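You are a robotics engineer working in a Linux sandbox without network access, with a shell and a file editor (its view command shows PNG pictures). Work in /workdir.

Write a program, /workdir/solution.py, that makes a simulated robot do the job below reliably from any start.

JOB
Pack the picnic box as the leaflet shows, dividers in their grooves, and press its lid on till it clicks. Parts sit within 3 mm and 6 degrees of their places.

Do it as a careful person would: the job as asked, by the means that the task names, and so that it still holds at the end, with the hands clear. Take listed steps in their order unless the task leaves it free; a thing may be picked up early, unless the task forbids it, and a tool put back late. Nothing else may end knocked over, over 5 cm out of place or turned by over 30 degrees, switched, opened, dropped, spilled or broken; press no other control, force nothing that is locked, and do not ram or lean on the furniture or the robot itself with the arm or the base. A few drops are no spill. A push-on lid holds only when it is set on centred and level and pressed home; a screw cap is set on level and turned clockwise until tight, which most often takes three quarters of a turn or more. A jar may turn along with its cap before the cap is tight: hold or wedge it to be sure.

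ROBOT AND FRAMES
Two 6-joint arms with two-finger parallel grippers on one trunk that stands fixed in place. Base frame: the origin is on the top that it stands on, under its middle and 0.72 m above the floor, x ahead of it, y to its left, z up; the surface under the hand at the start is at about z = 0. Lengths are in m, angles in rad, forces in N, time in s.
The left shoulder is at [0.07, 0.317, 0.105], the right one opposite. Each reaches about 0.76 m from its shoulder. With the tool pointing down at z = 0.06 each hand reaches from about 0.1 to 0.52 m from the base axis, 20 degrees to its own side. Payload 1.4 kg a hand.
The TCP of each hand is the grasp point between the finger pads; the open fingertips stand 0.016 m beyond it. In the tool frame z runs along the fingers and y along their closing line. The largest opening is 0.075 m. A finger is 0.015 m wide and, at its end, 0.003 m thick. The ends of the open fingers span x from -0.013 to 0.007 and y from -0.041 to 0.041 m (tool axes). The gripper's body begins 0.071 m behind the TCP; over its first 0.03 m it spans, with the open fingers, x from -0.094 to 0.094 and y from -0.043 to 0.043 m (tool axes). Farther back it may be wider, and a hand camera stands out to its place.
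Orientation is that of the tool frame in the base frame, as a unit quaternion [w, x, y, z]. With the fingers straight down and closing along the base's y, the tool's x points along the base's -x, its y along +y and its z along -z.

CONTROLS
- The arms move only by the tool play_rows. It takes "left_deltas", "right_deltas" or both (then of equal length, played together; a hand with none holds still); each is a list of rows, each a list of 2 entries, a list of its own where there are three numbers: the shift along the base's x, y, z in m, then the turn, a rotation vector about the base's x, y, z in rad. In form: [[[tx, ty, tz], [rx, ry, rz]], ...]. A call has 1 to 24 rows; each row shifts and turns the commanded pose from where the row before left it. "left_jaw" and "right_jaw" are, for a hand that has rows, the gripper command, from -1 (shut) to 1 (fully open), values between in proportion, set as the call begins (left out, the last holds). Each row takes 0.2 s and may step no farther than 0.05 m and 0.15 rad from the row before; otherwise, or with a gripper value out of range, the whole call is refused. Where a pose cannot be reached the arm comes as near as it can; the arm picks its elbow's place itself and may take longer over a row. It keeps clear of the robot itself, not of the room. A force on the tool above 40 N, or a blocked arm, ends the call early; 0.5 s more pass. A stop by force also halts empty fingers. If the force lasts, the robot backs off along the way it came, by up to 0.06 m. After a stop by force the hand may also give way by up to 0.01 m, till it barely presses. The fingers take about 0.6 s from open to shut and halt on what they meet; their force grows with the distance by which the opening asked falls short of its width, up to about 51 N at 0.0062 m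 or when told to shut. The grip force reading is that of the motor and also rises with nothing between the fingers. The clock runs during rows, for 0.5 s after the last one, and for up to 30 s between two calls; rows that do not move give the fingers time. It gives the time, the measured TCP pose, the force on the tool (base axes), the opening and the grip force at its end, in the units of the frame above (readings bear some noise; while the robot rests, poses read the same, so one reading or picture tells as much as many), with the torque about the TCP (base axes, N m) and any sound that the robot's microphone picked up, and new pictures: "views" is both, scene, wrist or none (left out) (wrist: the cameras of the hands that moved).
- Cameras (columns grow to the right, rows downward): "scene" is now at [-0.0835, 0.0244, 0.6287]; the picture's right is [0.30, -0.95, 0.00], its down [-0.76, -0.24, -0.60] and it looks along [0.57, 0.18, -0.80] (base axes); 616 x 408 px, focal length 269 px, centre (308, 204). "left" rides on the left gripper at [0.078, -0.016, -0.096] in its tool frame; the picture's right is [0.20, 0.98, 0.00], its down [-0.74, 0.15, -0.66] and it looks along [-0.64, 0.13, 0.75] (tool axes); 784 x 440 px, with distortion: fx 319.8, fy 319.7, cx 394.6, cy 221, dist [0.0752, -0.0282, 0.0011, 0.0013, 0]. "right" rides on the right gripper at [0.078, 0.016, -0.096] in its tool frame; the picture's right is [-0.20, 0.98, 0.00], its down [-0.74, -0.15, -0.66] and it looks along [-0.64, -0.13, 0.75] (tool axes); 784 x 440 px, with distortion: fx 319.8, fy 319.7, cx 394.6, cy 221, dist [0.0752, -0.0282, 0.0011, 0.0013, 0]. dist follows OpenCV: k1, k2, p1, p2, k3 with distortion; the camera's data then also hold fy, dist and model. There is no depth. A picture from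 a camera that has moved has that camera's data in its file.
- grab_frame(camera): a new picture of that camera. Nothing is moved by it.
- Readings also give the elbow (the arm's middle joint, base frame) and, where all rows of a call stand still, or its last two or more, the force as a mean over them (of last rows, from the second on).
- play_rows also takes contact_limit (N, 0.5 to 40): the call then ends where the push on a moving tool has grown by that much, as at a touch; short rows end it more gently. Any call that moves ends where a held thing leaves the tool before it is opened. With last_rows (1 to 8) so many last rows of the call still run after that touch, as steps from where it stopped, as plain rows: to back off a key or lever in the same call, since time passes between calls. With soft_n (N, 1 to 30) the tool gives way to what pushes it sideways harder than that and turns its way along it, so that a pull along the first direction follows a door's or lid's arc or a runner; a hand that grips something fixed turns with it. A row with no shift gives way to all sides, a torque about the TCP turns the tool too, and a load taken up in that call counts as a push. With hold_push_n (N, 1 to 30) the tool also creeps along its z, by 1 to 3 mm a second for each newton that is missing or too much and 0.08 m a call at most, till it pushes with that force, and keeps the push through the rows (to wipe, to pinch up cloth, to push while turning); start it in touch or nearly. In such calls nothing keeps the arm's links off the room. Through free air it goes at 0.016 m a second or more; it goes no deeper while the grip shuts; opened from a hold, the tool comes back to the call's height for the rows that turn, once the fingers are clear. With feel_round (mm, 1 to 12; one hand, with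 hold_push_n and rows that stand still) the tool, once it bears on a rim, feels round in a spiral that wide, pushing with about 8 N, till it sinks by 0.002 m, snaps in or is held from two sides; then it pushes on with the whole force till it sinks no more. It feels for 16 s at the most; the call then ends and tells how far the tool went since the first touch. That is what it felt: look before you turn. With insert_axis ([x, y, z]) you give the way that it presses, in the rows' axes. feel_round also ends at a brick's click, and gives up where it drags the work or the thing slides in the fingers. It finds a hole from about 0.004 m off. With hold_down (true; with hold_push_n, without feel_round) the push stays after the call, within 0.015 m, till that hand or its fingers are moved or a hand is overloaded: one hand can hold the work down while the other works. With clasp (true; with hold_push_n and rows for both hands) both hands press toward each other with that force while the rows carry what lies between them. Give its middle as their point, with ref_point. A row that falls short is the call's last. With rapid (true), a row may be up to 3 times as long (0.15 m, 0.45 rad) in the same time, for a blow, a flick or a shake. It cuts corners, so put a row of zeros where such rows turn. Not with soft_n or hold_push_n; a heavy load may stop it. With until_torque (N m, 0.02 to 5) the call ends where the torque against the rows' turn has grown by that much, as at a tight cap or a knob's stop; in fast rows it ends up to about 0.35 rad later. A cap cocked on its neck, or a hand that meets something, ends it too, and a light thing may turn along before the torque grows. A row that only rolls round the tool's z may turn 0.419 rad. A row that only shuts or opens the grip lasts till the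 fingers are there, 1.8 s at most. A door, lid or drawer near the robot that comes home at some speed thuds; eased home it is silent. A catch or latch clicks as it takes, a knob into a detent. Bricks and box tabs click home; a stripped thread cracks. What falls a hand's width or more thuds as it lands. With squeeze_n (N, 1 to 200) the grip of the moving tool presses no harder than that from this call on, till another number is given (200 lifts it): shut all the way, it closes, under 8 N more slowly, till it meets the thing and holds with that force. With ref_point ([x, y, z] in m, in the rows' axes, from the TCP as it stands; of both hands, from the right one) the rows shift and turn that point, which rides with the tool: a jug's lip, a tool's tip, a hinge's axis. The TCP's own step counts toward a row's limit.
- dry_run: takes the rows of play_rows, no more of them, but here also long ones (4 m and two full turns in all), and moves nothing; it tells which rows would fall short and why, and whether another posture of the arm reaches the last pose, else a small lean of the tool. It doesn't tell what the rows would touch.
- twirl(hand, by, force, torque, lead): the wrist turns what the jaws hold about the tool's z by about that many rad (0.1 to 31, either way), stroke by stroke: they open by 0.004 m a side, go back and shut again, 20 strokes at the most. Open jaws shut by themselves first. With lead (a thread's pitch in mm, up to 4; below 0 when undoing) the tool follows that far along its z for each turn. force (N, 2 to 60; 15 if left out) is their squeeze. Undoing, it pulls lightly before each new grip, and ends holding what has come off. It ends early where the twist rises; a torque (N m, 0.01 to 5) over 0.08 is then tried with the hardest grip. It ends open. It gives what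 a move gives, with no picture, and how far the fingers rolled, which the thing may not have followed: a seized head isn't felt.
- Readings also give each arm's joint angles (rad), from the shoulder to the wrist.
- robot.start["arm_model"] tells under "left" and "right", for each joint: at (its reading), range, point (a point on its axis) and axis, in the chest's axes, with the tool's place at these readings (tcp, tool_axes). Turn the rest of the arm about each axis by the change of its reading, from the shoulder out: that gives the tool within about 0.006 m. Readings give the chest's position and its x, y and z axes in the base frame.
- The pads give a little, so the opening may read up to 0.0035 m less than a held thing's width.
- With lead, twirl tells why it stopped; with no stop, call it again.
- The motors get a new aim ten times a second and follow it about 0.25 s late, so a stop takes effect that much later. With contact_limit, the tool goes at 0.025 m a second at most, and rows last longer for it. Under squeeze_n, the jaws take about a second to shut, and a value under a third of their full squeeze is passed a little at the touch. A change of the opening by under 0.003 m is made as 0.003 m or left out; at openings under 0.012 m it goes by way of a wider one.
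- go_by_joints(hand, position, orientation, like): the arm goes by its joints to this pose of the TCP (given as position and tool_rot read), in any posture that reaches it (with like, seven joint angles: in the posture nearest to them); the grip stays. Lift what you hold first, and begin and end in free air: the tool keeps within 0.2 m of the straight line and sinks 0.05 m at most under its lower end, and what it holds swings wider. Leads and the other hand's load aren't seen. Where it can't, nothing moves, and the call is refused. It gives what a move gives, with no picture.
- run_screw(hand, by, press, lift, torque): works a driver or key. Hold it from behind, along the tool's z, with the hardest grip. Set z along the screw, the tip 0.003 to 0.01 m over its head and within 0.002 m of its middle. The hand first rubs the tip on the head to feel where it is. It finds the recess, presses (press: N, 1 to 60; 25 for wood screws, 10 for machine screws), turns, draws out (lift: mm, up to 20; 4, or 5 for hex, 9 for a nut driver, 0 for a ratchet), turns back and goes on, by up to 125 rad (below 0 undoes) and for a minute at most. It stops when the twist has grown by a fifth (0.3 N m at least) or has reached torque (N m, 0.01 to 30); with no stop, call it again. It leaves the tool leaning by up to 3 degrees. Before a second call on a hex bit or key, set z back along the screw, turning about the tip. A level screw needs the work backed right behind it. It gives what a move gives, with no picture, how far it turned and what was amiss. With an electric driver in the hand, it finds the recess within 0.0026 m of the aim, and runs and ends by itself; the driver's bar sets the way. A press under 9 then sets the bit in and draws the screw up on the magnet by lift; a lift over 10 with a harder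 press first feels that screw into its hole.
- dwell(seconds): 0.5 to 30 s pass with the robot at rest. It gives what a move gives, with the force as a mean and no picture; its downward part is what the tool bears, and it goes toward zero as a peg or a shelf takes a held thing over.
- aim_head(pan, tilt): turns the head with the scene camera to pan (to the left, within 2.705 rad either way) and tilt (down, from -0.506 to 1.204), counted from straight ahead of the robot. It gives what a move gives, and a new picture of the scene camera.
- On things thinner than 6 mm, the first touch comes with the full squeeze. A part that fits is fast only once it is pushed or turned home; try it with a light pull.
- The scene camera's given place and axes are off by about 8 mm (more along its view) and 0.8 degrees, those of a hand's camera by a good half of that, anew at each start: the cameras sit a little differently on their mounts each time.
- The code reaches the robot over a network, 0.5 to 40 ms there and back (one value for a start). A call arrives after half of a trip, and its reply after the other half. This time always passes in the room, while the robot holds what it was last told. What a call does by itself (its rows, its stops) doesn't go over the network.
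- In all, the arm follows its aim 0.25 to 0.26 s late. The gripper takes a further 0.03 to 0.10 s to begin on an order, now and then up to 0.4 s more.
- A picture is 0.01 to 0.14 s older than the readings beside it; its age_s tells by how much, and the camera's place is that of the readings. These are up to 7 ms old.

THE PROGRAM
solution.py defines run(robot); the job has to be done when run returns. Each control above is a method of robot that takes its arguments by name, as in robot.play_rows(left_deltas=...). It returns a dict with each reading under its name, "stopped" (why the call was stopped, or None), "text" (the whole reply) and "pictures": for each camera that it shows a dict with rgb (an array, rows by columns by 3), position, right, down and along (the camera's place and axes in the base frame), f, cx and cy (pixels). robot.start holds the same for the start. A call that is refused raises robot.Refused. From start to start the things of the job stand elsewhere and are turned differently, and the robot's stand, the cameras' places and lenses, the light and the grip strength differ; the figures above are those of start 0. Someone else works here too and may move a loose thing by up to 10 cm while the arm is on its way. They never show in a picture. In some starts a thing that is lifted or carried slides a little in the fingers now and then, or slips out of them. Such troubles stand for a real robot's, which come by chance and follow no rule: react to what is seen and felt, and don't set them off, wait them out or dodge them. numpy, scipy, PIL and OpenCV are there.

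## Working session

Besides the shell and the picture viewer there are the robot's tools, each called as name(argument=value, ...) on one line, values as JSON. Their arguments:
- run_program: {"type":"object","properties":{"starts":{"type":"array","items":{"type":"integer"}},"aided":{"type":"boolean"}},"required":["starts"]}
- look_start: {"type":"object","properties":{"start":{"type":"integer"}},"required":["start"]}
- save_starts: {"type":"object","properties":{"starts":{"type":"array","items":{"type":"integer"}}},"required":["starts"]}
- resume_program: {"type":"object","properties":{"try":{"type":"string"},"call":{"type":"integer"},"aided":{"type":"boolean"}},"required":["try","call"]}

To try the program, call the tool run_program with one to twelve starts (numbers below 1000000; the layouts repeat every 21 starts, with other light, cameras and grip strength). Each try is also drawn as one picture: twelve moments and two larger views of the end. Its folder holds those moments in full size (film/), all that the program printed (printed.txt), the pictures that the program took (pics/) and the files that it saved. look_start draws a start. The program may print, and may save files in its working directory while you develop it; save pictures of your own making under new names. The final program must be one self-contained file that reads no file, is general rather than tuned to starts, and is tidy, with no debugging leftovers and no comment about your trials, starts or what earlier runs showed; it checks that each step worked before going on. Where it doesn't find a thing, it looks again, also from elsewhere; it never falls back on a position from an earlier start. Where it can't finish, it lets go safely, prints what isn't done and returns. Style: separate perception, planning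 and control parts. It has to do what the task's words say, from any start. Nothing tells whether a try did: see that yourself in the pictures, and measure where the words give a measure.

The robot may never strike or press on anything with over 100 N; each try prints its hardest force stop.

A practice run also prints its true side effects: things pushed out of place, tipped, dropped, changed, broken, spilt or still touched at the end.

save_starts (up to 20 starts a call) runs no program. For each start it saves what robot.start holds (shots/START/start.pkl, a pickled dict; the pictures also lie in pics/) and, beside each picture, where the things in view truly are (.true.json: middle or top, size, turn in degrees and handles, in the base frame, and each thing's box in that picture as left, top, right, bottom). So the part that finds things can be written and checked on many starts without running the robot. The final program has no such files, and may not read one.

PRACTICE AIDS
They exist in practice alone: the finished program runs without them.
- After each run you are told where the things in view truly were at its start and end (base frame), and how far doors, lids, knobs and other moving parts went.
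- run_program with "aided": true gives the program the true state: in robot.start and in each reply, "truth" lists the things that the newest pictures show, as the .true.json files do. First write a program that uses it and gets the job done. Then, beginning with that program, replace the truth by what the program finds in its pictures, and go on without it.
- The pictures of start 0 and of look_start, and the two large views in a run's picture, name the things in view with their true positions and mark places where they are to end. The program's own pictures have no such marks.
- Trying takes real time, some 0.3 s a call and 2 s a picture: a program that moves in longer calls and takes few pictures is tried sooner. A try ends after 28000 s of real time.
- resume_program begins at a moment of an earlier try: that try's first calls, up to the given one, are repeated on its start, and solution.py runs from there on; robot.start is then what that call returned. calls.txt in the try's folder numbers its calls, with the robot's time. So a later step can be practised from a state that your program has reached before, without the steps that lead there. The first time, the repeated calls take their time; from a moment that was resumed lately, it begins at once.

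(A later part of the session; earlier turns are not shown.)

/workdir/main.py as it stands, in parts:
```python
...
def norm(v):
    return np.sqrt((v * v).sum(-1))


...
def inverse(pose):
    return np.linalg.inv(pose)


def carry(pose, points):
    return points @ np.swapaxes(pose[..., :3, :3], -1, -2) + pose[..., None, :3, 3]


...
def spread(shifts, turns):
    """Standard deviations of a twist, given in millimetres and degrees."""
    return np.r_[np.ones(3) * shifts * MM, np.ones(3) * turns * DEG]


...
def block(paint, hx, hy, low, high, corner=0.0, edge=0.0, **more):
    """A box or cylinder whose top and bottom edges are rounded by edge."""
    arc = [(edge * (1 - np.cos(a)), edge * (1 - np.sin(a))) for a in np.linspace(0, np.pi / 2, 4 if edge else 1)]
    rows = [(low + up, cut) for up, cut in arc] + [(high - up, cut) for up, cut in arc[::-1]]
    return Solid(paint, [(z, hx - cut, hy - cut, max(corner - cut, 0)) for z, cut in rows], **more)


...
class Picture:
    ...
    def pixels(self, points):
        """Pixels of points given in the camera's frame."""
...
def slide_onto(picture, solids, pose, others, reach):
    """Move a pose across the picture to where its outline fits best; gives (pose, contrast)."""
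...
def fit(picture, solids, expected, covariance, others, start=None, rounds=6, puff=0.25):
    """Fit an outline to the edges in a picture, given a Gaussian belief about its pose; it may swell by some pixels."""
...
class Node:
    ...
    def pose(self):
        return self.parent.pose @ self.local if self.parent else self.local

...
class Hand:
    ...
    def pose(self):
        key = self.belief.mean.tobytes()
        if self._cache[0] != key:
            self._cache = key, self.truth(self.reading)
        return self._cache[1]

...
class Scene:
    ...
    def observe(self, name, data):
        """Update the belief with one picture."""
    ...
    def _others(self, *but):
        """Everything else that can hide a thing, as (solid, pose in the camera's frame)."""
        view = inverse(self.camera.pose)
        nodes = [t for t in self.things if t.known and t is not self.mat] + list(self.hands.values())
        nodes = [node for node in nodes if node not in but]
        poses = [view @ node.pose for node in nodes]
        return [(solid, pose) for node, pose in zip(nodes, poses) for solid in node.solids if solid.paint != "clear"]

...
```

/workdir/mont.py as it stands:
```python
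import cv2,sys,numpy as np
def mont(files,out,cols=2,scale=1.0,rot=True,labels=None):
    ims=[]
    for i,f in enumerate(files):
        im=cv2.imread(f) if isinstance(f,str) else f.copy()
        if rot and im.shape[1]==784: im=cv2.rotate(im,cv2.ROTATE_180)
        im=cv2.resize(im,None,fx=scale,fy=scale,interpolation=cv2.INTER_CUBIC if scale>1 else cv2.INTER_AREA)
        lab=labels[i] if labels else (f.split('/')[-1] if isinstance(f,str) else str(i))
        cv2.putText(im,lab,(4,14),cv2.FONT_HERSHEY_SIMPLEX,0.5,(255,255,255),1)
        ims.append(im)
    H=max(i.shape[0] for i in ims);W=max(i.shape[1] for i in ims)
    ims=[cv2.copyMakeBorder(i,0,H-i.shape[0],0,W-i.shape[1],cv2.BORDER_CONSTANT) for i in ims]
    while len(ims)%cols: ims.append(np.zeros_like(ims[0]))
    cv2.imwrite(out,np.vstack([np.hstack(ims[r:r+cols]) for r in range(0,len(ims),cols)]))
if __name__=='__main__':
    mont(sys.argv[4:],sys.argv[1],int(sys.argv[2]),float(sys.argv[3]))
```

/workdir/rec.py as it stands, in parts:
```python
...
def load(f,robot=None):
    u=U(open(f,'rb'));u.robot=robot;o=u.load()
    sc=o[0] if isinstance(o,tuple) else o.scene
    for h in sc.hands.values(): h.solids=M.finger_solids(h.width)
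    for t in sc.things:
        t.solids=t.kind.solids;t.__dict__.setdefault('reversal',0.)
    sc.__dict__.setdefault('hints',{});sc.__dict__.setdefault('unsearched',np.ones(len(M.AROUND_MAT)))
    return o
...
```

```bash
cd /workdir && grep -h -o "REGAIN [0-9.]* [0-9./]*" runs/035_start*/dev.txt | wc -l; for d in runs/035_start* runs/034_start*; do echo $d $(grep -c REGAIN $d/dev.txt) $(grep "look \(left\|right\)" $d/dev.txt | grep -o " mat [0-9.]*/[0-9]*" | awk '{split($2,a,"/"); n++; if(a[1]<0.8 && a[2]>60) k++; if(a[1]<0.9&& a[2]>60) j++} END {print n,j,k}'); done; sed -n '/^ 36[0-9] /,$p' runs/035_start93/dev.txt | cut -c1-250 | head -70
```

```text
15
runs/035_start84 0 176 10
runs/035_start85 0 160 17 8
runs/035_start86 0 186 10 1
runs/035_start87 11 29 17 15
runs/035_start88 1 175 14 7
runs/035_start89 1 166 40 21
runs/035_start90 0 68 4 1
runs/035_start91 0 176 17 5
runs/035_start92 0 194 29 3
runs/035_start93 0 130 11 4
runs/035_start94 2 152 11 7
runs/035_start95 0 163 11 3
runs/034_start19 0 188 19 5
runs/034_start64 0 171 11 3
runs/034_start69 0 224 9 1
runs/034_start70 25 227 175 89
runs/034_start73 0 29
runs/034_start74 1 226 14 7
runs/034_start75 0 173 10 1
runs/034_start80 0 204 6 2
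 360  490.9  1263   look left 0.8s mat 1.00/151 | box 0.96/404 | long divider 1.00/116 | short divider 0.95/110 | red cup 0.72/72 | lid 0.90/31
 360  490.9  1263    miss [-0.8 -0.5  0.1 -0.1  2.8 -5.4]
 362  494.6  1267    slide [ 0.4 -0.2 -1.1  3.9  1.8 -4.3] [ 0.8 -0.8 -0.4]
 363  494.6  1271   look left 0.6s mat 1.00/163 | box 0.94/346 | long divider 1.00/96 | short divider 0.97/96 | red cup 0.59/78
 363  494.6  1271 DONE red cup 0.54 [-1.6 -0.   0.1 -0.2  0.2 -0. ]
 363  494.6  1271 ===  red cup
 363  494.6  1271 PACKED red cup 0.54
 363  494.6  1271 ===  pink cake
 366  504.9  1282    travel [ 0.6 -2.4 -0.4 -0.8 -0.3 -2.6]
 367  504.9  1284   look left 0.4s mat 1.00/118 | omelette 1.00/55 | pink cake found  0.98/41
 367  504.9  1298 pick pink cake right [10.3  0.5] [59.5 49.1 14.4] tilt 24 False
 368  519.0  1311    travel [-1.  -1.7  0.2 -2.2  4.3 11.8]
 370  523.8  1318    travel [-0.5  1.2  0.2  5.5  5.  -0.4]
 371  523.8  1320   look right 0.4s fingers 0.93/190 | mat 0.96/203 | pink cake 0.98/52 | WIDE | omelette 1.00/26
 371  523.8  1320 SETBACK no grip reaches it
 371  523.8  1320 ===  pink cake
 372  529.5  1327    travel [-0.9 -1.2  0.  -3.   4.   5.7]
 374  534.5  1333    travel [-0.5 -1.4 -0.3 -3.6 -0.2 -3.8]
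 375  534.5  1335   look left 0.3s mat 1.00/118 | omelette 0.94/51 | pink cake found  0.98/41
 375  534.5  1343 pick pink cake right [10.5  0.6] [62.1 51.4 14.9] tilt 25 False
 376  545.8  1355    travel [-0.6 -0.8  0.5 -4.2  6.  11.2]
 378  550.6  1360    travel [-0.3  1.1  0.1  5.3  7.2 -3.2]
 379  550.6  1362   look right 0.3s fingers 0.94/190 | mat 0.99/182 | WIDE | pink cake 0.95/56 | omelette 0.95/21
 379  550.6  1363 SETBACK no grip reaches it
 379  550.6  1363 ===  pink cake
 380  556.1  1369    travel [-2.1 -0.8  0.5 -1.8  6.1  1.8]
 382  561.1  1375    travel [ 0.2 -1.7  0.1 -1.8  0.4 -7. ]
 383  561.1  1377   look left 0.3s mat 1.00/115 | omelette 1.00/50 | pink cake found  0.98/42
 383  561.1  1378 SETBACK no grip reaches it
 383  561.1  1378 ===  pink cake
 385  563.1  1380    travel [ 0.   0.1  0.1 -0.3 -1.4 -3.9]
 386  563.1  1383   look left 0.3s mat 1.00/117 | omelette 0.92/51 | pink cake found  0.98/42
 386  563.1  1384 SETBACK no grip reaches it
 386  563.1  1384 ===  pink cake
 388  565.2  1386    travel [-0.  -0.4 -0.2  0.6 -1.4 -3.7]
 389  565.2  1388   look left 0.3s mat 1.00/118 | omelette 0.94/51 | pink cake found  0.98/41
 389  565.2  1398 pick pink cake right [10.4  0.4] [62.5 51.9 14.9] tilt 25 False
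 390  578.9  1414    travel [-0.5 -1.7 -0.  -1.6  2.6  9.1]
 392  583.5  1420    travel [-0.6  2.3  0.2  4.7  7.8 -0.8]
 393  583.5  1422   look right 0.3s fingers 0.97/189 | mat 0.99/175 | pink cake 0.76/55 | omelette 0.96/23
 393  583.5  1423 SETBACK no grip reaches it
 393  583.5  1423 ===  pink cake
 394  588.9  1429    travel [-0.7 -0.9 -0.1 -0.5  6.6  1.9]
 396  593.9  1436    travel [ 0.1 -0.8 -0.7 -4.4 -1.  -7.5]
 397  593.9  1438   look left 0.3s mat 1.00/117 | omelette 1.00/51 | pink cake found  0.98/42
 397  593.9  1438 SETBACK no grip reaches it
 397  593.9  1438 ===  pink cake
 399  595.9  1441    travel [ 0.1 -0.2 -0.4 -2.4 -1.2 -9.2]
 400  595.9  1444   look left 0.4s mat 1.00/116 | omelette 0.96/52 | pink cake found  0.98/41
 400  595.9  1445 SETBACK no grip reaches it
 400  595.9  1445 ===  pink cake
 402  598.0  1447    travel [-0.4 -0.3 -0.6  0.2 -4.2 -5.3]
 403  598.0  1449   look left 0.3s mat 1.00/117 | omelette 0.94/52 | pink cake found  1.00/42
 403  598.0  1450 SETBACK no grip reaches it
 403  598.0  1450 ===  pink cake
 403  598.0  1450 end
```

```bash
cd /workdir && python3 rv.py 35.93 1 784 440 367 371 && cp v/a.png v/b.png && ls runs/035_start93/pics | head -3; python3 - <<'EOF'
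import cv2,glob,numpy as np
fs=sorted(glob.glob('/workdir/shots/*/pics/*scene.png'))
print(len(fs))
ims=[]
for f in fs[:24]:
    im=cv2.imread(f);ims.append(cv2.resize(im[288:408,240:460],None,fx=1.2,fy=1.2))
rows=[np.hstack(ims[i:i+6]) for i in range(0,len(ims)//6*6,6)]
cv2.imwrite('/workdir/v/c.png',np.vstack(rows))
EOF
```

```text
000_left.json
000_left.png
000_right.json
40
```

View /workdir/v/b.png

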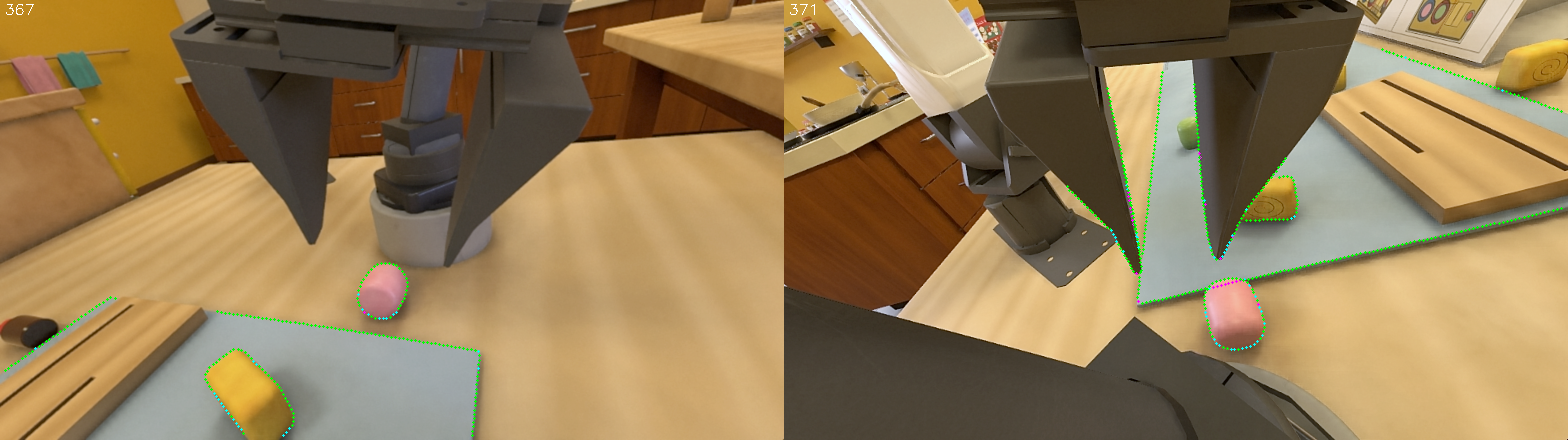

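View /workdir/v/c.png

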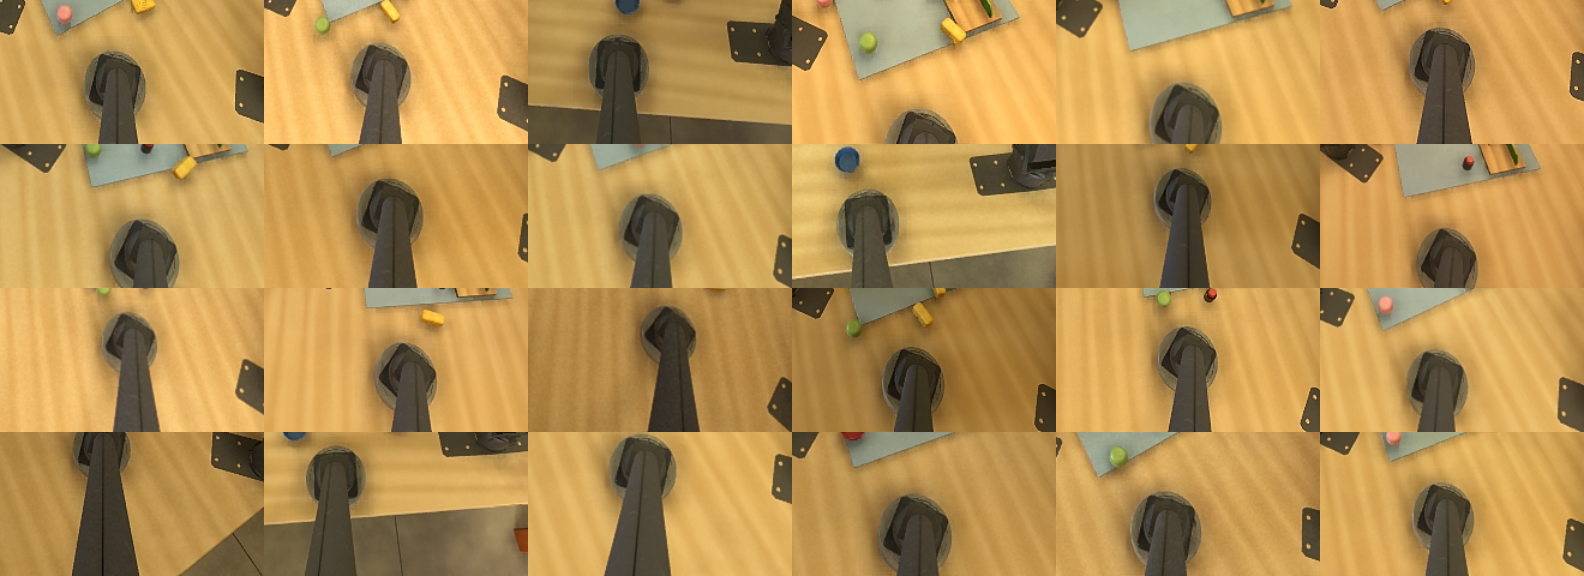

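```bash
cd /workdir && cat eh.py; cat es.py; cat fin.py; cat rec.py | head -90
```

```text
"""eh.py: held things above the box: depth (scale cue) bias and residuals by edge class at the true pose"""
from es import *
import multiprocessing as mp
def job(f):
    sc,nm,data,truth=rec.load(f);h=sc.hands[nm];t=h.held
    if t is None or not t.kind.small or not sc.in_box(t.middle) or t.middle[2]<.048: return []
    sc,nm,data,true=prepare(f);h=sc.hands[nm];t=h.held
    for q in sc.parts: q.packed=q.parent is sc.box
    sc.observe(nm,data);b=[x for x in truth if x['name']=='picnic box'][0]
    yaw=b['yaw']+180*round((heading(sc.box.pose)/DEG-b['yaw'])/180);TB=shift(*b['centre'][:2],.006)@turn(2,yaw*DEG)
    c=[carry(sc.box.pose@inverse(TB),np.array([x['centre']]))[0] for x in truth if x['name']==NAME.get(t.kind.name,t.kind.name)]
    if not c: return []
    p=min(c,key=lambda q:norm(q-t.middle));eye=sc.camera.pose[:3,3];d=(t.middle-eye)/norm(t.middle-eye)
    if norm(p-t.middle)>.006: return []
    est=(t.middle-p)@d
    pose=inverse(sc.camera.pose)@shift(*-est*d)@t.pose;dl=t.pose[:3,:3].T@d
    C=np.diag(spread(1.,1.5)**2);C[:3,:3]-=np.outer(dl,dl)*(MM**2*.9999);A=adjoint(shift(*t.kind.middle));
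    m=fit(sc.picture,t.solids,pose,A@C@A.T,sc._others(t),puff=3)
    if not m or m.support<.7: return []
    o,e,st,miss,sw=m.dbg;r=(miss+sw)*norm(pose[:3,3])/.32;ok=(st>.1)&(abs(miss)<1.5);z=o.points[:,2]/t.kind.height
    cl=[(o.paints=='rice')|((z>.85)&(o.paints!='dark')),(z>.12)&(z<.85),z<=.12]
    return [(t.kind.name.split()[-1],est*1e3,sw*norm(pose[:3,3])/.32,*[np.median(r[ok&c]) if (ok&c).sum()>3 else np.nan for c in cl],(h.girth-h.width)*1e3)]
if __name__=='__main__':
    with mp.Pool(2) as p: R=sum(p.map(job,index(),4),[])
    for k in dict.fromkeys(r[0] for r in R):
        v=np.array([r[1:] for r in R if r[0]==k]);print(k,len(v),'depth err %.2f swell %.2f top %.2f side %.2f foot %.2f dent %.1f'%tuple(np.nanmedian(v,0)),np.nanstd(v,0).round(2).tolist())
"""es.py tag [step]: single-picture accuracy on static snapshots near the box (parts re-put at their true places, loosely)"""
import os;os.environ['OMP_NUM_THREADS']=os.environ['OPENBLAS_NUM_THREADS']='1'
import sys,glob,pickle,numpy as np,rec,main as M
from main import *
from replay import NAME
from ev import summary
def index():
    if os.path.exists('ev/index.pkl'): return pickle.load(open('ev/index.pkl','rb'))
    L=[]
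    for f in sorted(sum((glob.glob(f'runs/0{n}_start*/snap/[0-9]*[lr].pkl') for n in (32,33,34)),[])):
        try: sc,nm,data,tr=rec.load(f)
        except Exception: continue
        if not sc.box.sure or not tr or sc.lid.parent: continue
        cam=sc.cameras[nm].pose;p=carry(inverse(cam),sc.box.middle[None])[0]
        if norm(p)<.27 and p[2]>.8*norm(p) and sum(t.parent is sc.box for t in sc.parts)>2 and any(x['name']=='picnic box' for x in tr): L.append(f)
    pickle.dump(L,open('ev/index.pkl','wb'));return L
def prepare(f):
    sc,nm,data,truth=rec.load(f);b=[x for x in truth if x['name']=='picnic box'][0]
    yaw=b['yaw']+180*round((heading(sc.box.pose)/DEG-b['yaw'])/180);TB=shift(*b['centre'][:2],.006)@turn(2,yaw*DEG)
    true={}
    for i,t in enumerate(sc.parts):
        if t.parent is not sc.box: continue
        e=carry(inverse(sc.box.pose),t.middle[None])[0]
        c=[(carry(inverse(TB),np.array([x['centre']]))[0],x) for x in truth if x['name']==NAME.get(t.kind.name,t.kind.name)]
        if not c: continue
        p,x=min(c,key=lambda q:norm(q[0]-e))
        if norm(p-e)>.006 or x['tilt']>3: continue
        t.packed=t.kind in DIVIDERS;lev=FLOOR+CUP_FLOOR*(t.kind in CAKES)
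        if t.kind in DIVIDERS: t.put(sc.box.pose@shift(PLAN[i][1]*MM,PLAN[i][2]*MM,lev)@turn(2,PLAN[i][3]*DEG),spread(np.array([.4,.4,.1]),np.array([1,1,.3])),sc.box)
        else:
            t.put(sc.box.pose@shift(p[0],p[1],lev)@turn(2,heading(t.local)),spread(np.array([1.5,1.5,.3]),np.array([.6,.6,3])),sc.box);true[i]=p,x
    return sc,nm,data,true
def job(f):
    sc,nm,data,true=prepare(f);run,n=f.split('/')[1][1:].replace('_start','.'),int(f[-9:-5]);out=[];wide=False
    sc.observe(nm,data)
    for k,m in sc.fits:
        if m and k in('box','long divider','short divider') and m.count>(50 if k[0]!='s' else 30): out.append((run,n,'sup',k,m.support,m.snugness,wide))
        wide=k=='WIDE'
    for i,(p,x) in true.items():
        t=sc.parts[i]
        if sc.shows(t) and np.trace(sc.belief.cov[t.slot,t.slot][:2,:2])<(1.2*MM)**2:
            e=carry(inverse(sc.box.pose),t.middle[None])[0];eye=carry(inverse(sc.box.pose),sc.camera.pose[None,:3,3])[0]
            p[2]=t.kind.middle[2]+FLOOR+CUP_FLOOR*(t.kind in CAKES)
            out.append((run,n,'box',t.kind.name.split()[-1],(e-p)*1e3,(e-eye)/norm(e-eye),i,x['tilt']))
    return out
if __name__=='__main__':
    L=index();step=int(sys.argv[2]) if len(sys.argv)>2 else 4
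    import multiprocessing as mp
    with mp.Pool(2) as p: R=sum(p.map(job,L[::step],4),[])
    pickle.dump(R,open(f'ev/{sys.argv[1]}.pkl','wb'));print(len(L));summary(sys.argv[1])
"""fin.py run[.start] : last true misfits in the box (aided runs)"""
import sys,glob,numpy as np;from ld import *
import main as M
NM={'long divider':'LD','short divider':'SD','seaweed rice roll':'ro','fluted cup':'cu','rice cake':'ca','omelette slice':'om','sauce bottle':'bo'}
PL=[('LD',0,19),('SD',16,-24.5),*[('ro',u,43.5) for u in(-63,-21,21,63)],('cu',-64,-25),('cu',-13,-25),('ca',-64,-25),('ca',-13,-25),('om',32.3,-25),('om',54.2,-25),('bo',79.5,-25)]
def final(run,upto=99999):
    box=None;res={};y0=None
    for n,nm,kw,q in load(run):
        if n>upto: break
        T=q.get('truth') or []
        for t in T:
            if 'box' in t['name'] and 'centre' in t: box=t
        if box is None: continue
        if y0 is None: y0=-135 if abs(box['centre'][1])>.1 and abs((box['yaw']%180)-45)<20 else -90
        a=np.radians(box['yaw']+180*round((y0-box['yaw'])/180));R=np.array([[np.cos(a),np.sin(a)],[-np.sin(a),np.cos(a)]])
        for t in T:
            if t['name'] in NM and 'centre' in t and any(b is box for b in T):
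                p=R@(np.array(t['centre'][:2])-box['centre'][:2])*1e3
                if abs(p[0])<95 and abs(p[1])<69 and t['foot_top_z'][0]<.03:
                    i=min((i for i in range(13) if PL[i][0]==NM[t['name']]),key=lambda i:np.hypot(*(p-PL[i][1:])))
                    yaw=(t['yaw']-np.degrees(a)+45)%90-45 if PL[i][0] in('LD','SD','om') else 0
                    res[i]=(n,p-PL[i][1:],yaw,t['tilt'],t['foot_top_z'][0]*1e3)
    return res
if __name__=='__main__':
  n,_,s=sys.argv[1].partition('.')
  for d in sorted(glob.glob(f'/workdir/runs/{int(n):03d}_start{s or "*"}')):
    r=final(n+'.'+d.split('start')[-1],*map(int,sys.argv[2:]))
    print(d.split('start')[-1],' '.join('%s(%.1f %.1f%s%s%s)'%(PL[i][0],*r[i][1],' y%d'%r[i][2] if abs(r[i][2])>1 else '',' t%d'%r[i][3] if r[i][3] else '',' z%d'%r[i][4] if r[i][4]>10.5 else '') for i in sorted(r)))
"""dev recorder: logs calls, snapshots the scene before each observe, checkpoints the packer."""
import pickle,io,os,time,sys,numpy as np
import main as M,cv2
cv2.setNumThreads(1)
np.set_printoptions(linewidth=200,suppress=True,precision=1)
SHARED={n:v for n,v in vars(M).items() if isinstance(v,(M.Kind,M.Solid))}
for n,v in list(SHARED.items()):
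    if isinstance(v,M.Kind):
        SHARED[n+'.solids']=v.solids
IDS={id(v):n for n,v in SHARED.items()}
class P(pickle.Pickler):
    def persistent_id(s,o):
        if id(o) in IDS: return IDS[id(o)]
        if isinstance(o,Rec): return 'robot'
        if isinstance(o,(M.Picture,M.Match)): return 'none'
class U(pickle.Unpickler):
    robot=None
    def persistent_load(s,k): return s.robot if k=='robot' else None if k=='none' else SHARED[k]
def save(o,f):
    with open(f,'wb') as h: P(h,4).dump(o)
def load(f,robot=None):
    u=U(open(f,'rb'));u.robot=robot;o=u.load()
    sc=o[0] if isinstance(o,tuple) else o.scene
    for h in sc.hands.values(): h.solids=M.finger_solids(h.width)
    for t in sc.things:
        t.solids=t.kind.solids;t.__dict__.setdefault('reversal',0.)
    sc.__dict__.setdefault('hints',{});sc.__dict__.setdefault('unsearched',np.ones(len(M.AROUND_MAT)))
    return o
EVENTS=('take','leave','jostle','lose','refute')
class Abort(Exception): pass
class Rec:
    setbacks=0;limit=99;calls=99999
    def __init__(s,robot,n=0):
        s.r=robot;s.start=robot.start;s.Refused=robot.Refused;s.n=n;s.clock=0;s.depth=0;os.makedirs('snap',exist_ok=True);s.f=open('log.pkl','wb');s.truth=robot.start.get('truth');s.keep('start',{},robot.start)
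    def keep(s,name,kw,r):
        q={k:v for k,v in r.items() if k!='pictures'};pickle.dump((s.n,name,kw,q),s.f);s.f.flush();s.clock=r.get('clock',s.clock);s.truth=r.get('truth',s.truth)
    def __getattr__(s,name):
        def call(**kw):
            r=getattr(s.r,name)(**kw);s.n+=1;s.keep(name,kw,r);return r
        return call
def install(rec):
    out=open('dev.txt','w');t0=time.time()
    def log(*a):
        print(f'{rec.n:4d} {rec.clock:6.1f} {time.time()-t0:5.0f}',*a,file=out,flush=True)
        rec.setbacks+=a[0]=='SETBACK'
        if a[0]=='=== ' and (rec.setbacks>=rec.limit or rec.n>rec.calls): raise Abort
    M.log=log
    obs=M.Scene.observe
    def observe(sc,name,data):
        save((sc,name,data,rec.truth),f'snap/{rec.n:04d}{name[0]}.pkl');t=time.process_time();obs(sc,name,data)
        log('  look',name,f'{time.process_time()-t:.1f}s',' | '.join(f'{k[:16]} {m.support:.2f}/{m.count}' if m else k for k,m in sc.fits if m or k=='WIDE'))
    M.Scene.observe=observe
    for nm in EVENTS:
        def wrap(nm,f):
            def g(sc,*a):
                rec.depth+=1
                if rec.depth==1: pickle.dump((rec.n,'event',nm,[('T',sc.things.index(x)) if isinstance(x,M.Thing) else ('H',x.name) if isinstance(x,M.Hand) else ('V',x) for x in a]),rec.f)
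                try: return f(sc,*a)
                finally: rec.depth-=1
            return g
        if hasattr(M.Scene,nm): setattr(M.Scene,nm,wrap(nm,getattr(M.Scene,nm)))
    def checkpoint(pk,thing):
        log('=== ',thing.kind.name);save(pk,f'snap/cp{rec.n:04d}.pkl')
    M.checkpoint=checkpoint
    return log
def start_no():
    import re
    for p in [os.getcwd()]+list(os.environ.values()):
        m=re.search(r'start(\d+)',p)
        if m: return int(m[1])
def run(robot,resume=None,only=None,limit=9,calls=900):
    rec=Rec(robot,int(resume[-8:-4]) if resume else 0);rec.limit=limit;rec.calls=calls;log=install(rec)
    try:
        if resume:
            pk=load(resume,rec);pk.finish()
        elif only is not None:
            pk=M.Packer(rec);pk.reviewed=True;pk.reviews=9;M.Packer.review=lambda s: s.locate(s.scene.box)
            for t in pk.scene.parts: t.packed=not any(k in t.kind.name for k in only)
            pk.run()
        else: M.run(rec)
    except Abort: print('ABORT')
    finally: log('end')
```

```bash
cd /workdir && cat > a.py <<'EOF'
import os;os.environ['OMP_NUM_THREADS']='1'
import glob,rec,sys
from main import *
from mont import mont
ims=[];S=[]
for f in sorted(glob.glob('runs/035_start*/snap/[0-9]*[lr].pkl'))[::2]:
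    try: sc,nm,data,tr=rec.load(f)
    except Exception: continue
    cam=sc.cameras[nm].pose;p=carry(inverse(cam),np.array([[0,0,.02]]))[0]
    if norm(p)<.3 and p[2]>.75*norm(p): S.append(f)
print(len(S))
for f in S[::max(1,len(S)//8)][:8]:
    sc,nm,data,tr=rec.load(f);sc.observe(nm,data);view=inverse(sc.camera.pose);best=[]
    for paint in('mat','grey'):
      for r in(46,48,50,52,54):
        for h in(32,36,40,44):
            sol=[block(paint,r,r,0,h,r),block('plain',34,34,h,200,34)]
            st=slide_onto(sc.picture,sol,view,sc._others(),25)[0]
            m=fit(sc.picture,sol,view,np.diag(spread(np.array([10,10,1]),.3)**2),sc._others(),st)
            if m and m.count>30: best.append((m.snugness,m.support,paint,r,h,m.count,(sc.camera.pose@m.pose)[:3,3]*1e3,m))
    best.sort(key=lambda b:-b[0]);print(f[9:],*[(round(b[0],2),round(b[1],2),*b[2:7]) for b in best[:2]])
    im=cv2.cvtColor(sc.picture.rgb.clip(0,255).astype('u1'),cv2.COLOR_RGB2BGR)
    if best:
        o,e,st,miss,sw=best[0][-1].dbg
        for u,k,dd in zip(o.pixels,st,miss): cv2.circle(im,tuple(np.round(u).astype(int)),1,(0,255,0) if k>.1 and abs(dd)<1 else (255,0,255),-1)
    c=sc.picture.pixels(carry(view,np.array([[0,0,.03]])))[0].astype(int);im=cv2.copyMakeBorder(im,200,200,200,200,0)[c[1]+80:c[1]+320,c[0]+50:c[0]+350]
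    ims.append(cv2.rotate(im,cv2.ROTATE_180))
ims+=[ims[0]*0]*(8-len(ims))
cv2.imwrite('v/a.png',np.vstack([np.hstack(ims[:4]),np.hstack(ims[4:])]))
EOF
python3 a.py
```

```text
22
start84/snap/0275l.pkl (np.float64(0.6), np.float64(0.89), 'mat', 50, 44, 83, array([-7.8, -3.4,  0.3])) (np.float64(0.59), np.float64(0.81), 'mat', 50, 32, 79, array([-7.8, -3.1,  0.8]))
start84/snap/0348l.pkl (np.float64(0.73), np.float64(0.95), 'mat', 50, 44, 64, array([-9.5, -2.9, -0.4])) (np.float64(0.71), np.float64(0.9), 'mat', 50, 40, 62, array([-9.1, -2.9,  0. ]))
start86/snap/0296l.pkl (np.float64(0.78), np.float64(0.91), 'mat', 50, 44, 44, array([-12.1,   5.2,  -0.1])) (np.float64(0.75), np.float64(0.88), 'mat', 48, 44, 43, array([-12.6,   7.5,   0.2]))
start86/snap/0479l.pkl (np.float64(0.71), np.float64(0.86), 'mat', 50, 44, 116, array([-10.4,   5. ,   0.4])) (np.float64(0.65), np.float64(0.8), 'mat', 50, 40, 123, array([-10.3,   5. ,   0.4]))
start88/snap/0454l.pkl (np.float64(0.56), np.float64(0.8), 'mat', 50, 36, 71, array([-9.3,  1.8,  1. ])) (np.float64(0.52), np.float64(0.83), 'mat', 50, 32, 70, array([-9.4,  1.7,  0.9]))
start89/snap/0201r.pkl (np.float64(0.49), np.float64(0.79), 'grey', 50, 44, 48, array([11.3, -2. ,  0.2])) (np.float64(0.45), np.float64(0.71), 'grey', 52, 44, 51, array([ 8.1, -2.6, -0.1]))
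start91/snap/0271l.pkl (np.float64(0.67), np.float64(0.87), 'mat', 52, 44, 38, array([-20.2, -12.3,   0.1])) (np.float64(0.66), np.float64(0.87), 'mat', 52, 40, 38, array([-20.2, -12.3,   0.1]))
start92/snap/0421l.pkl (np.float64(0.87), np.float64(0.99), 'mat', 50, 32, 70, array([-2.7, -5.4,  0.3])) (np.float64(0.87), np.float64(0.99), 'mat', 50, 36, 70, array([-2.7, -5.4,  0.3]))
```

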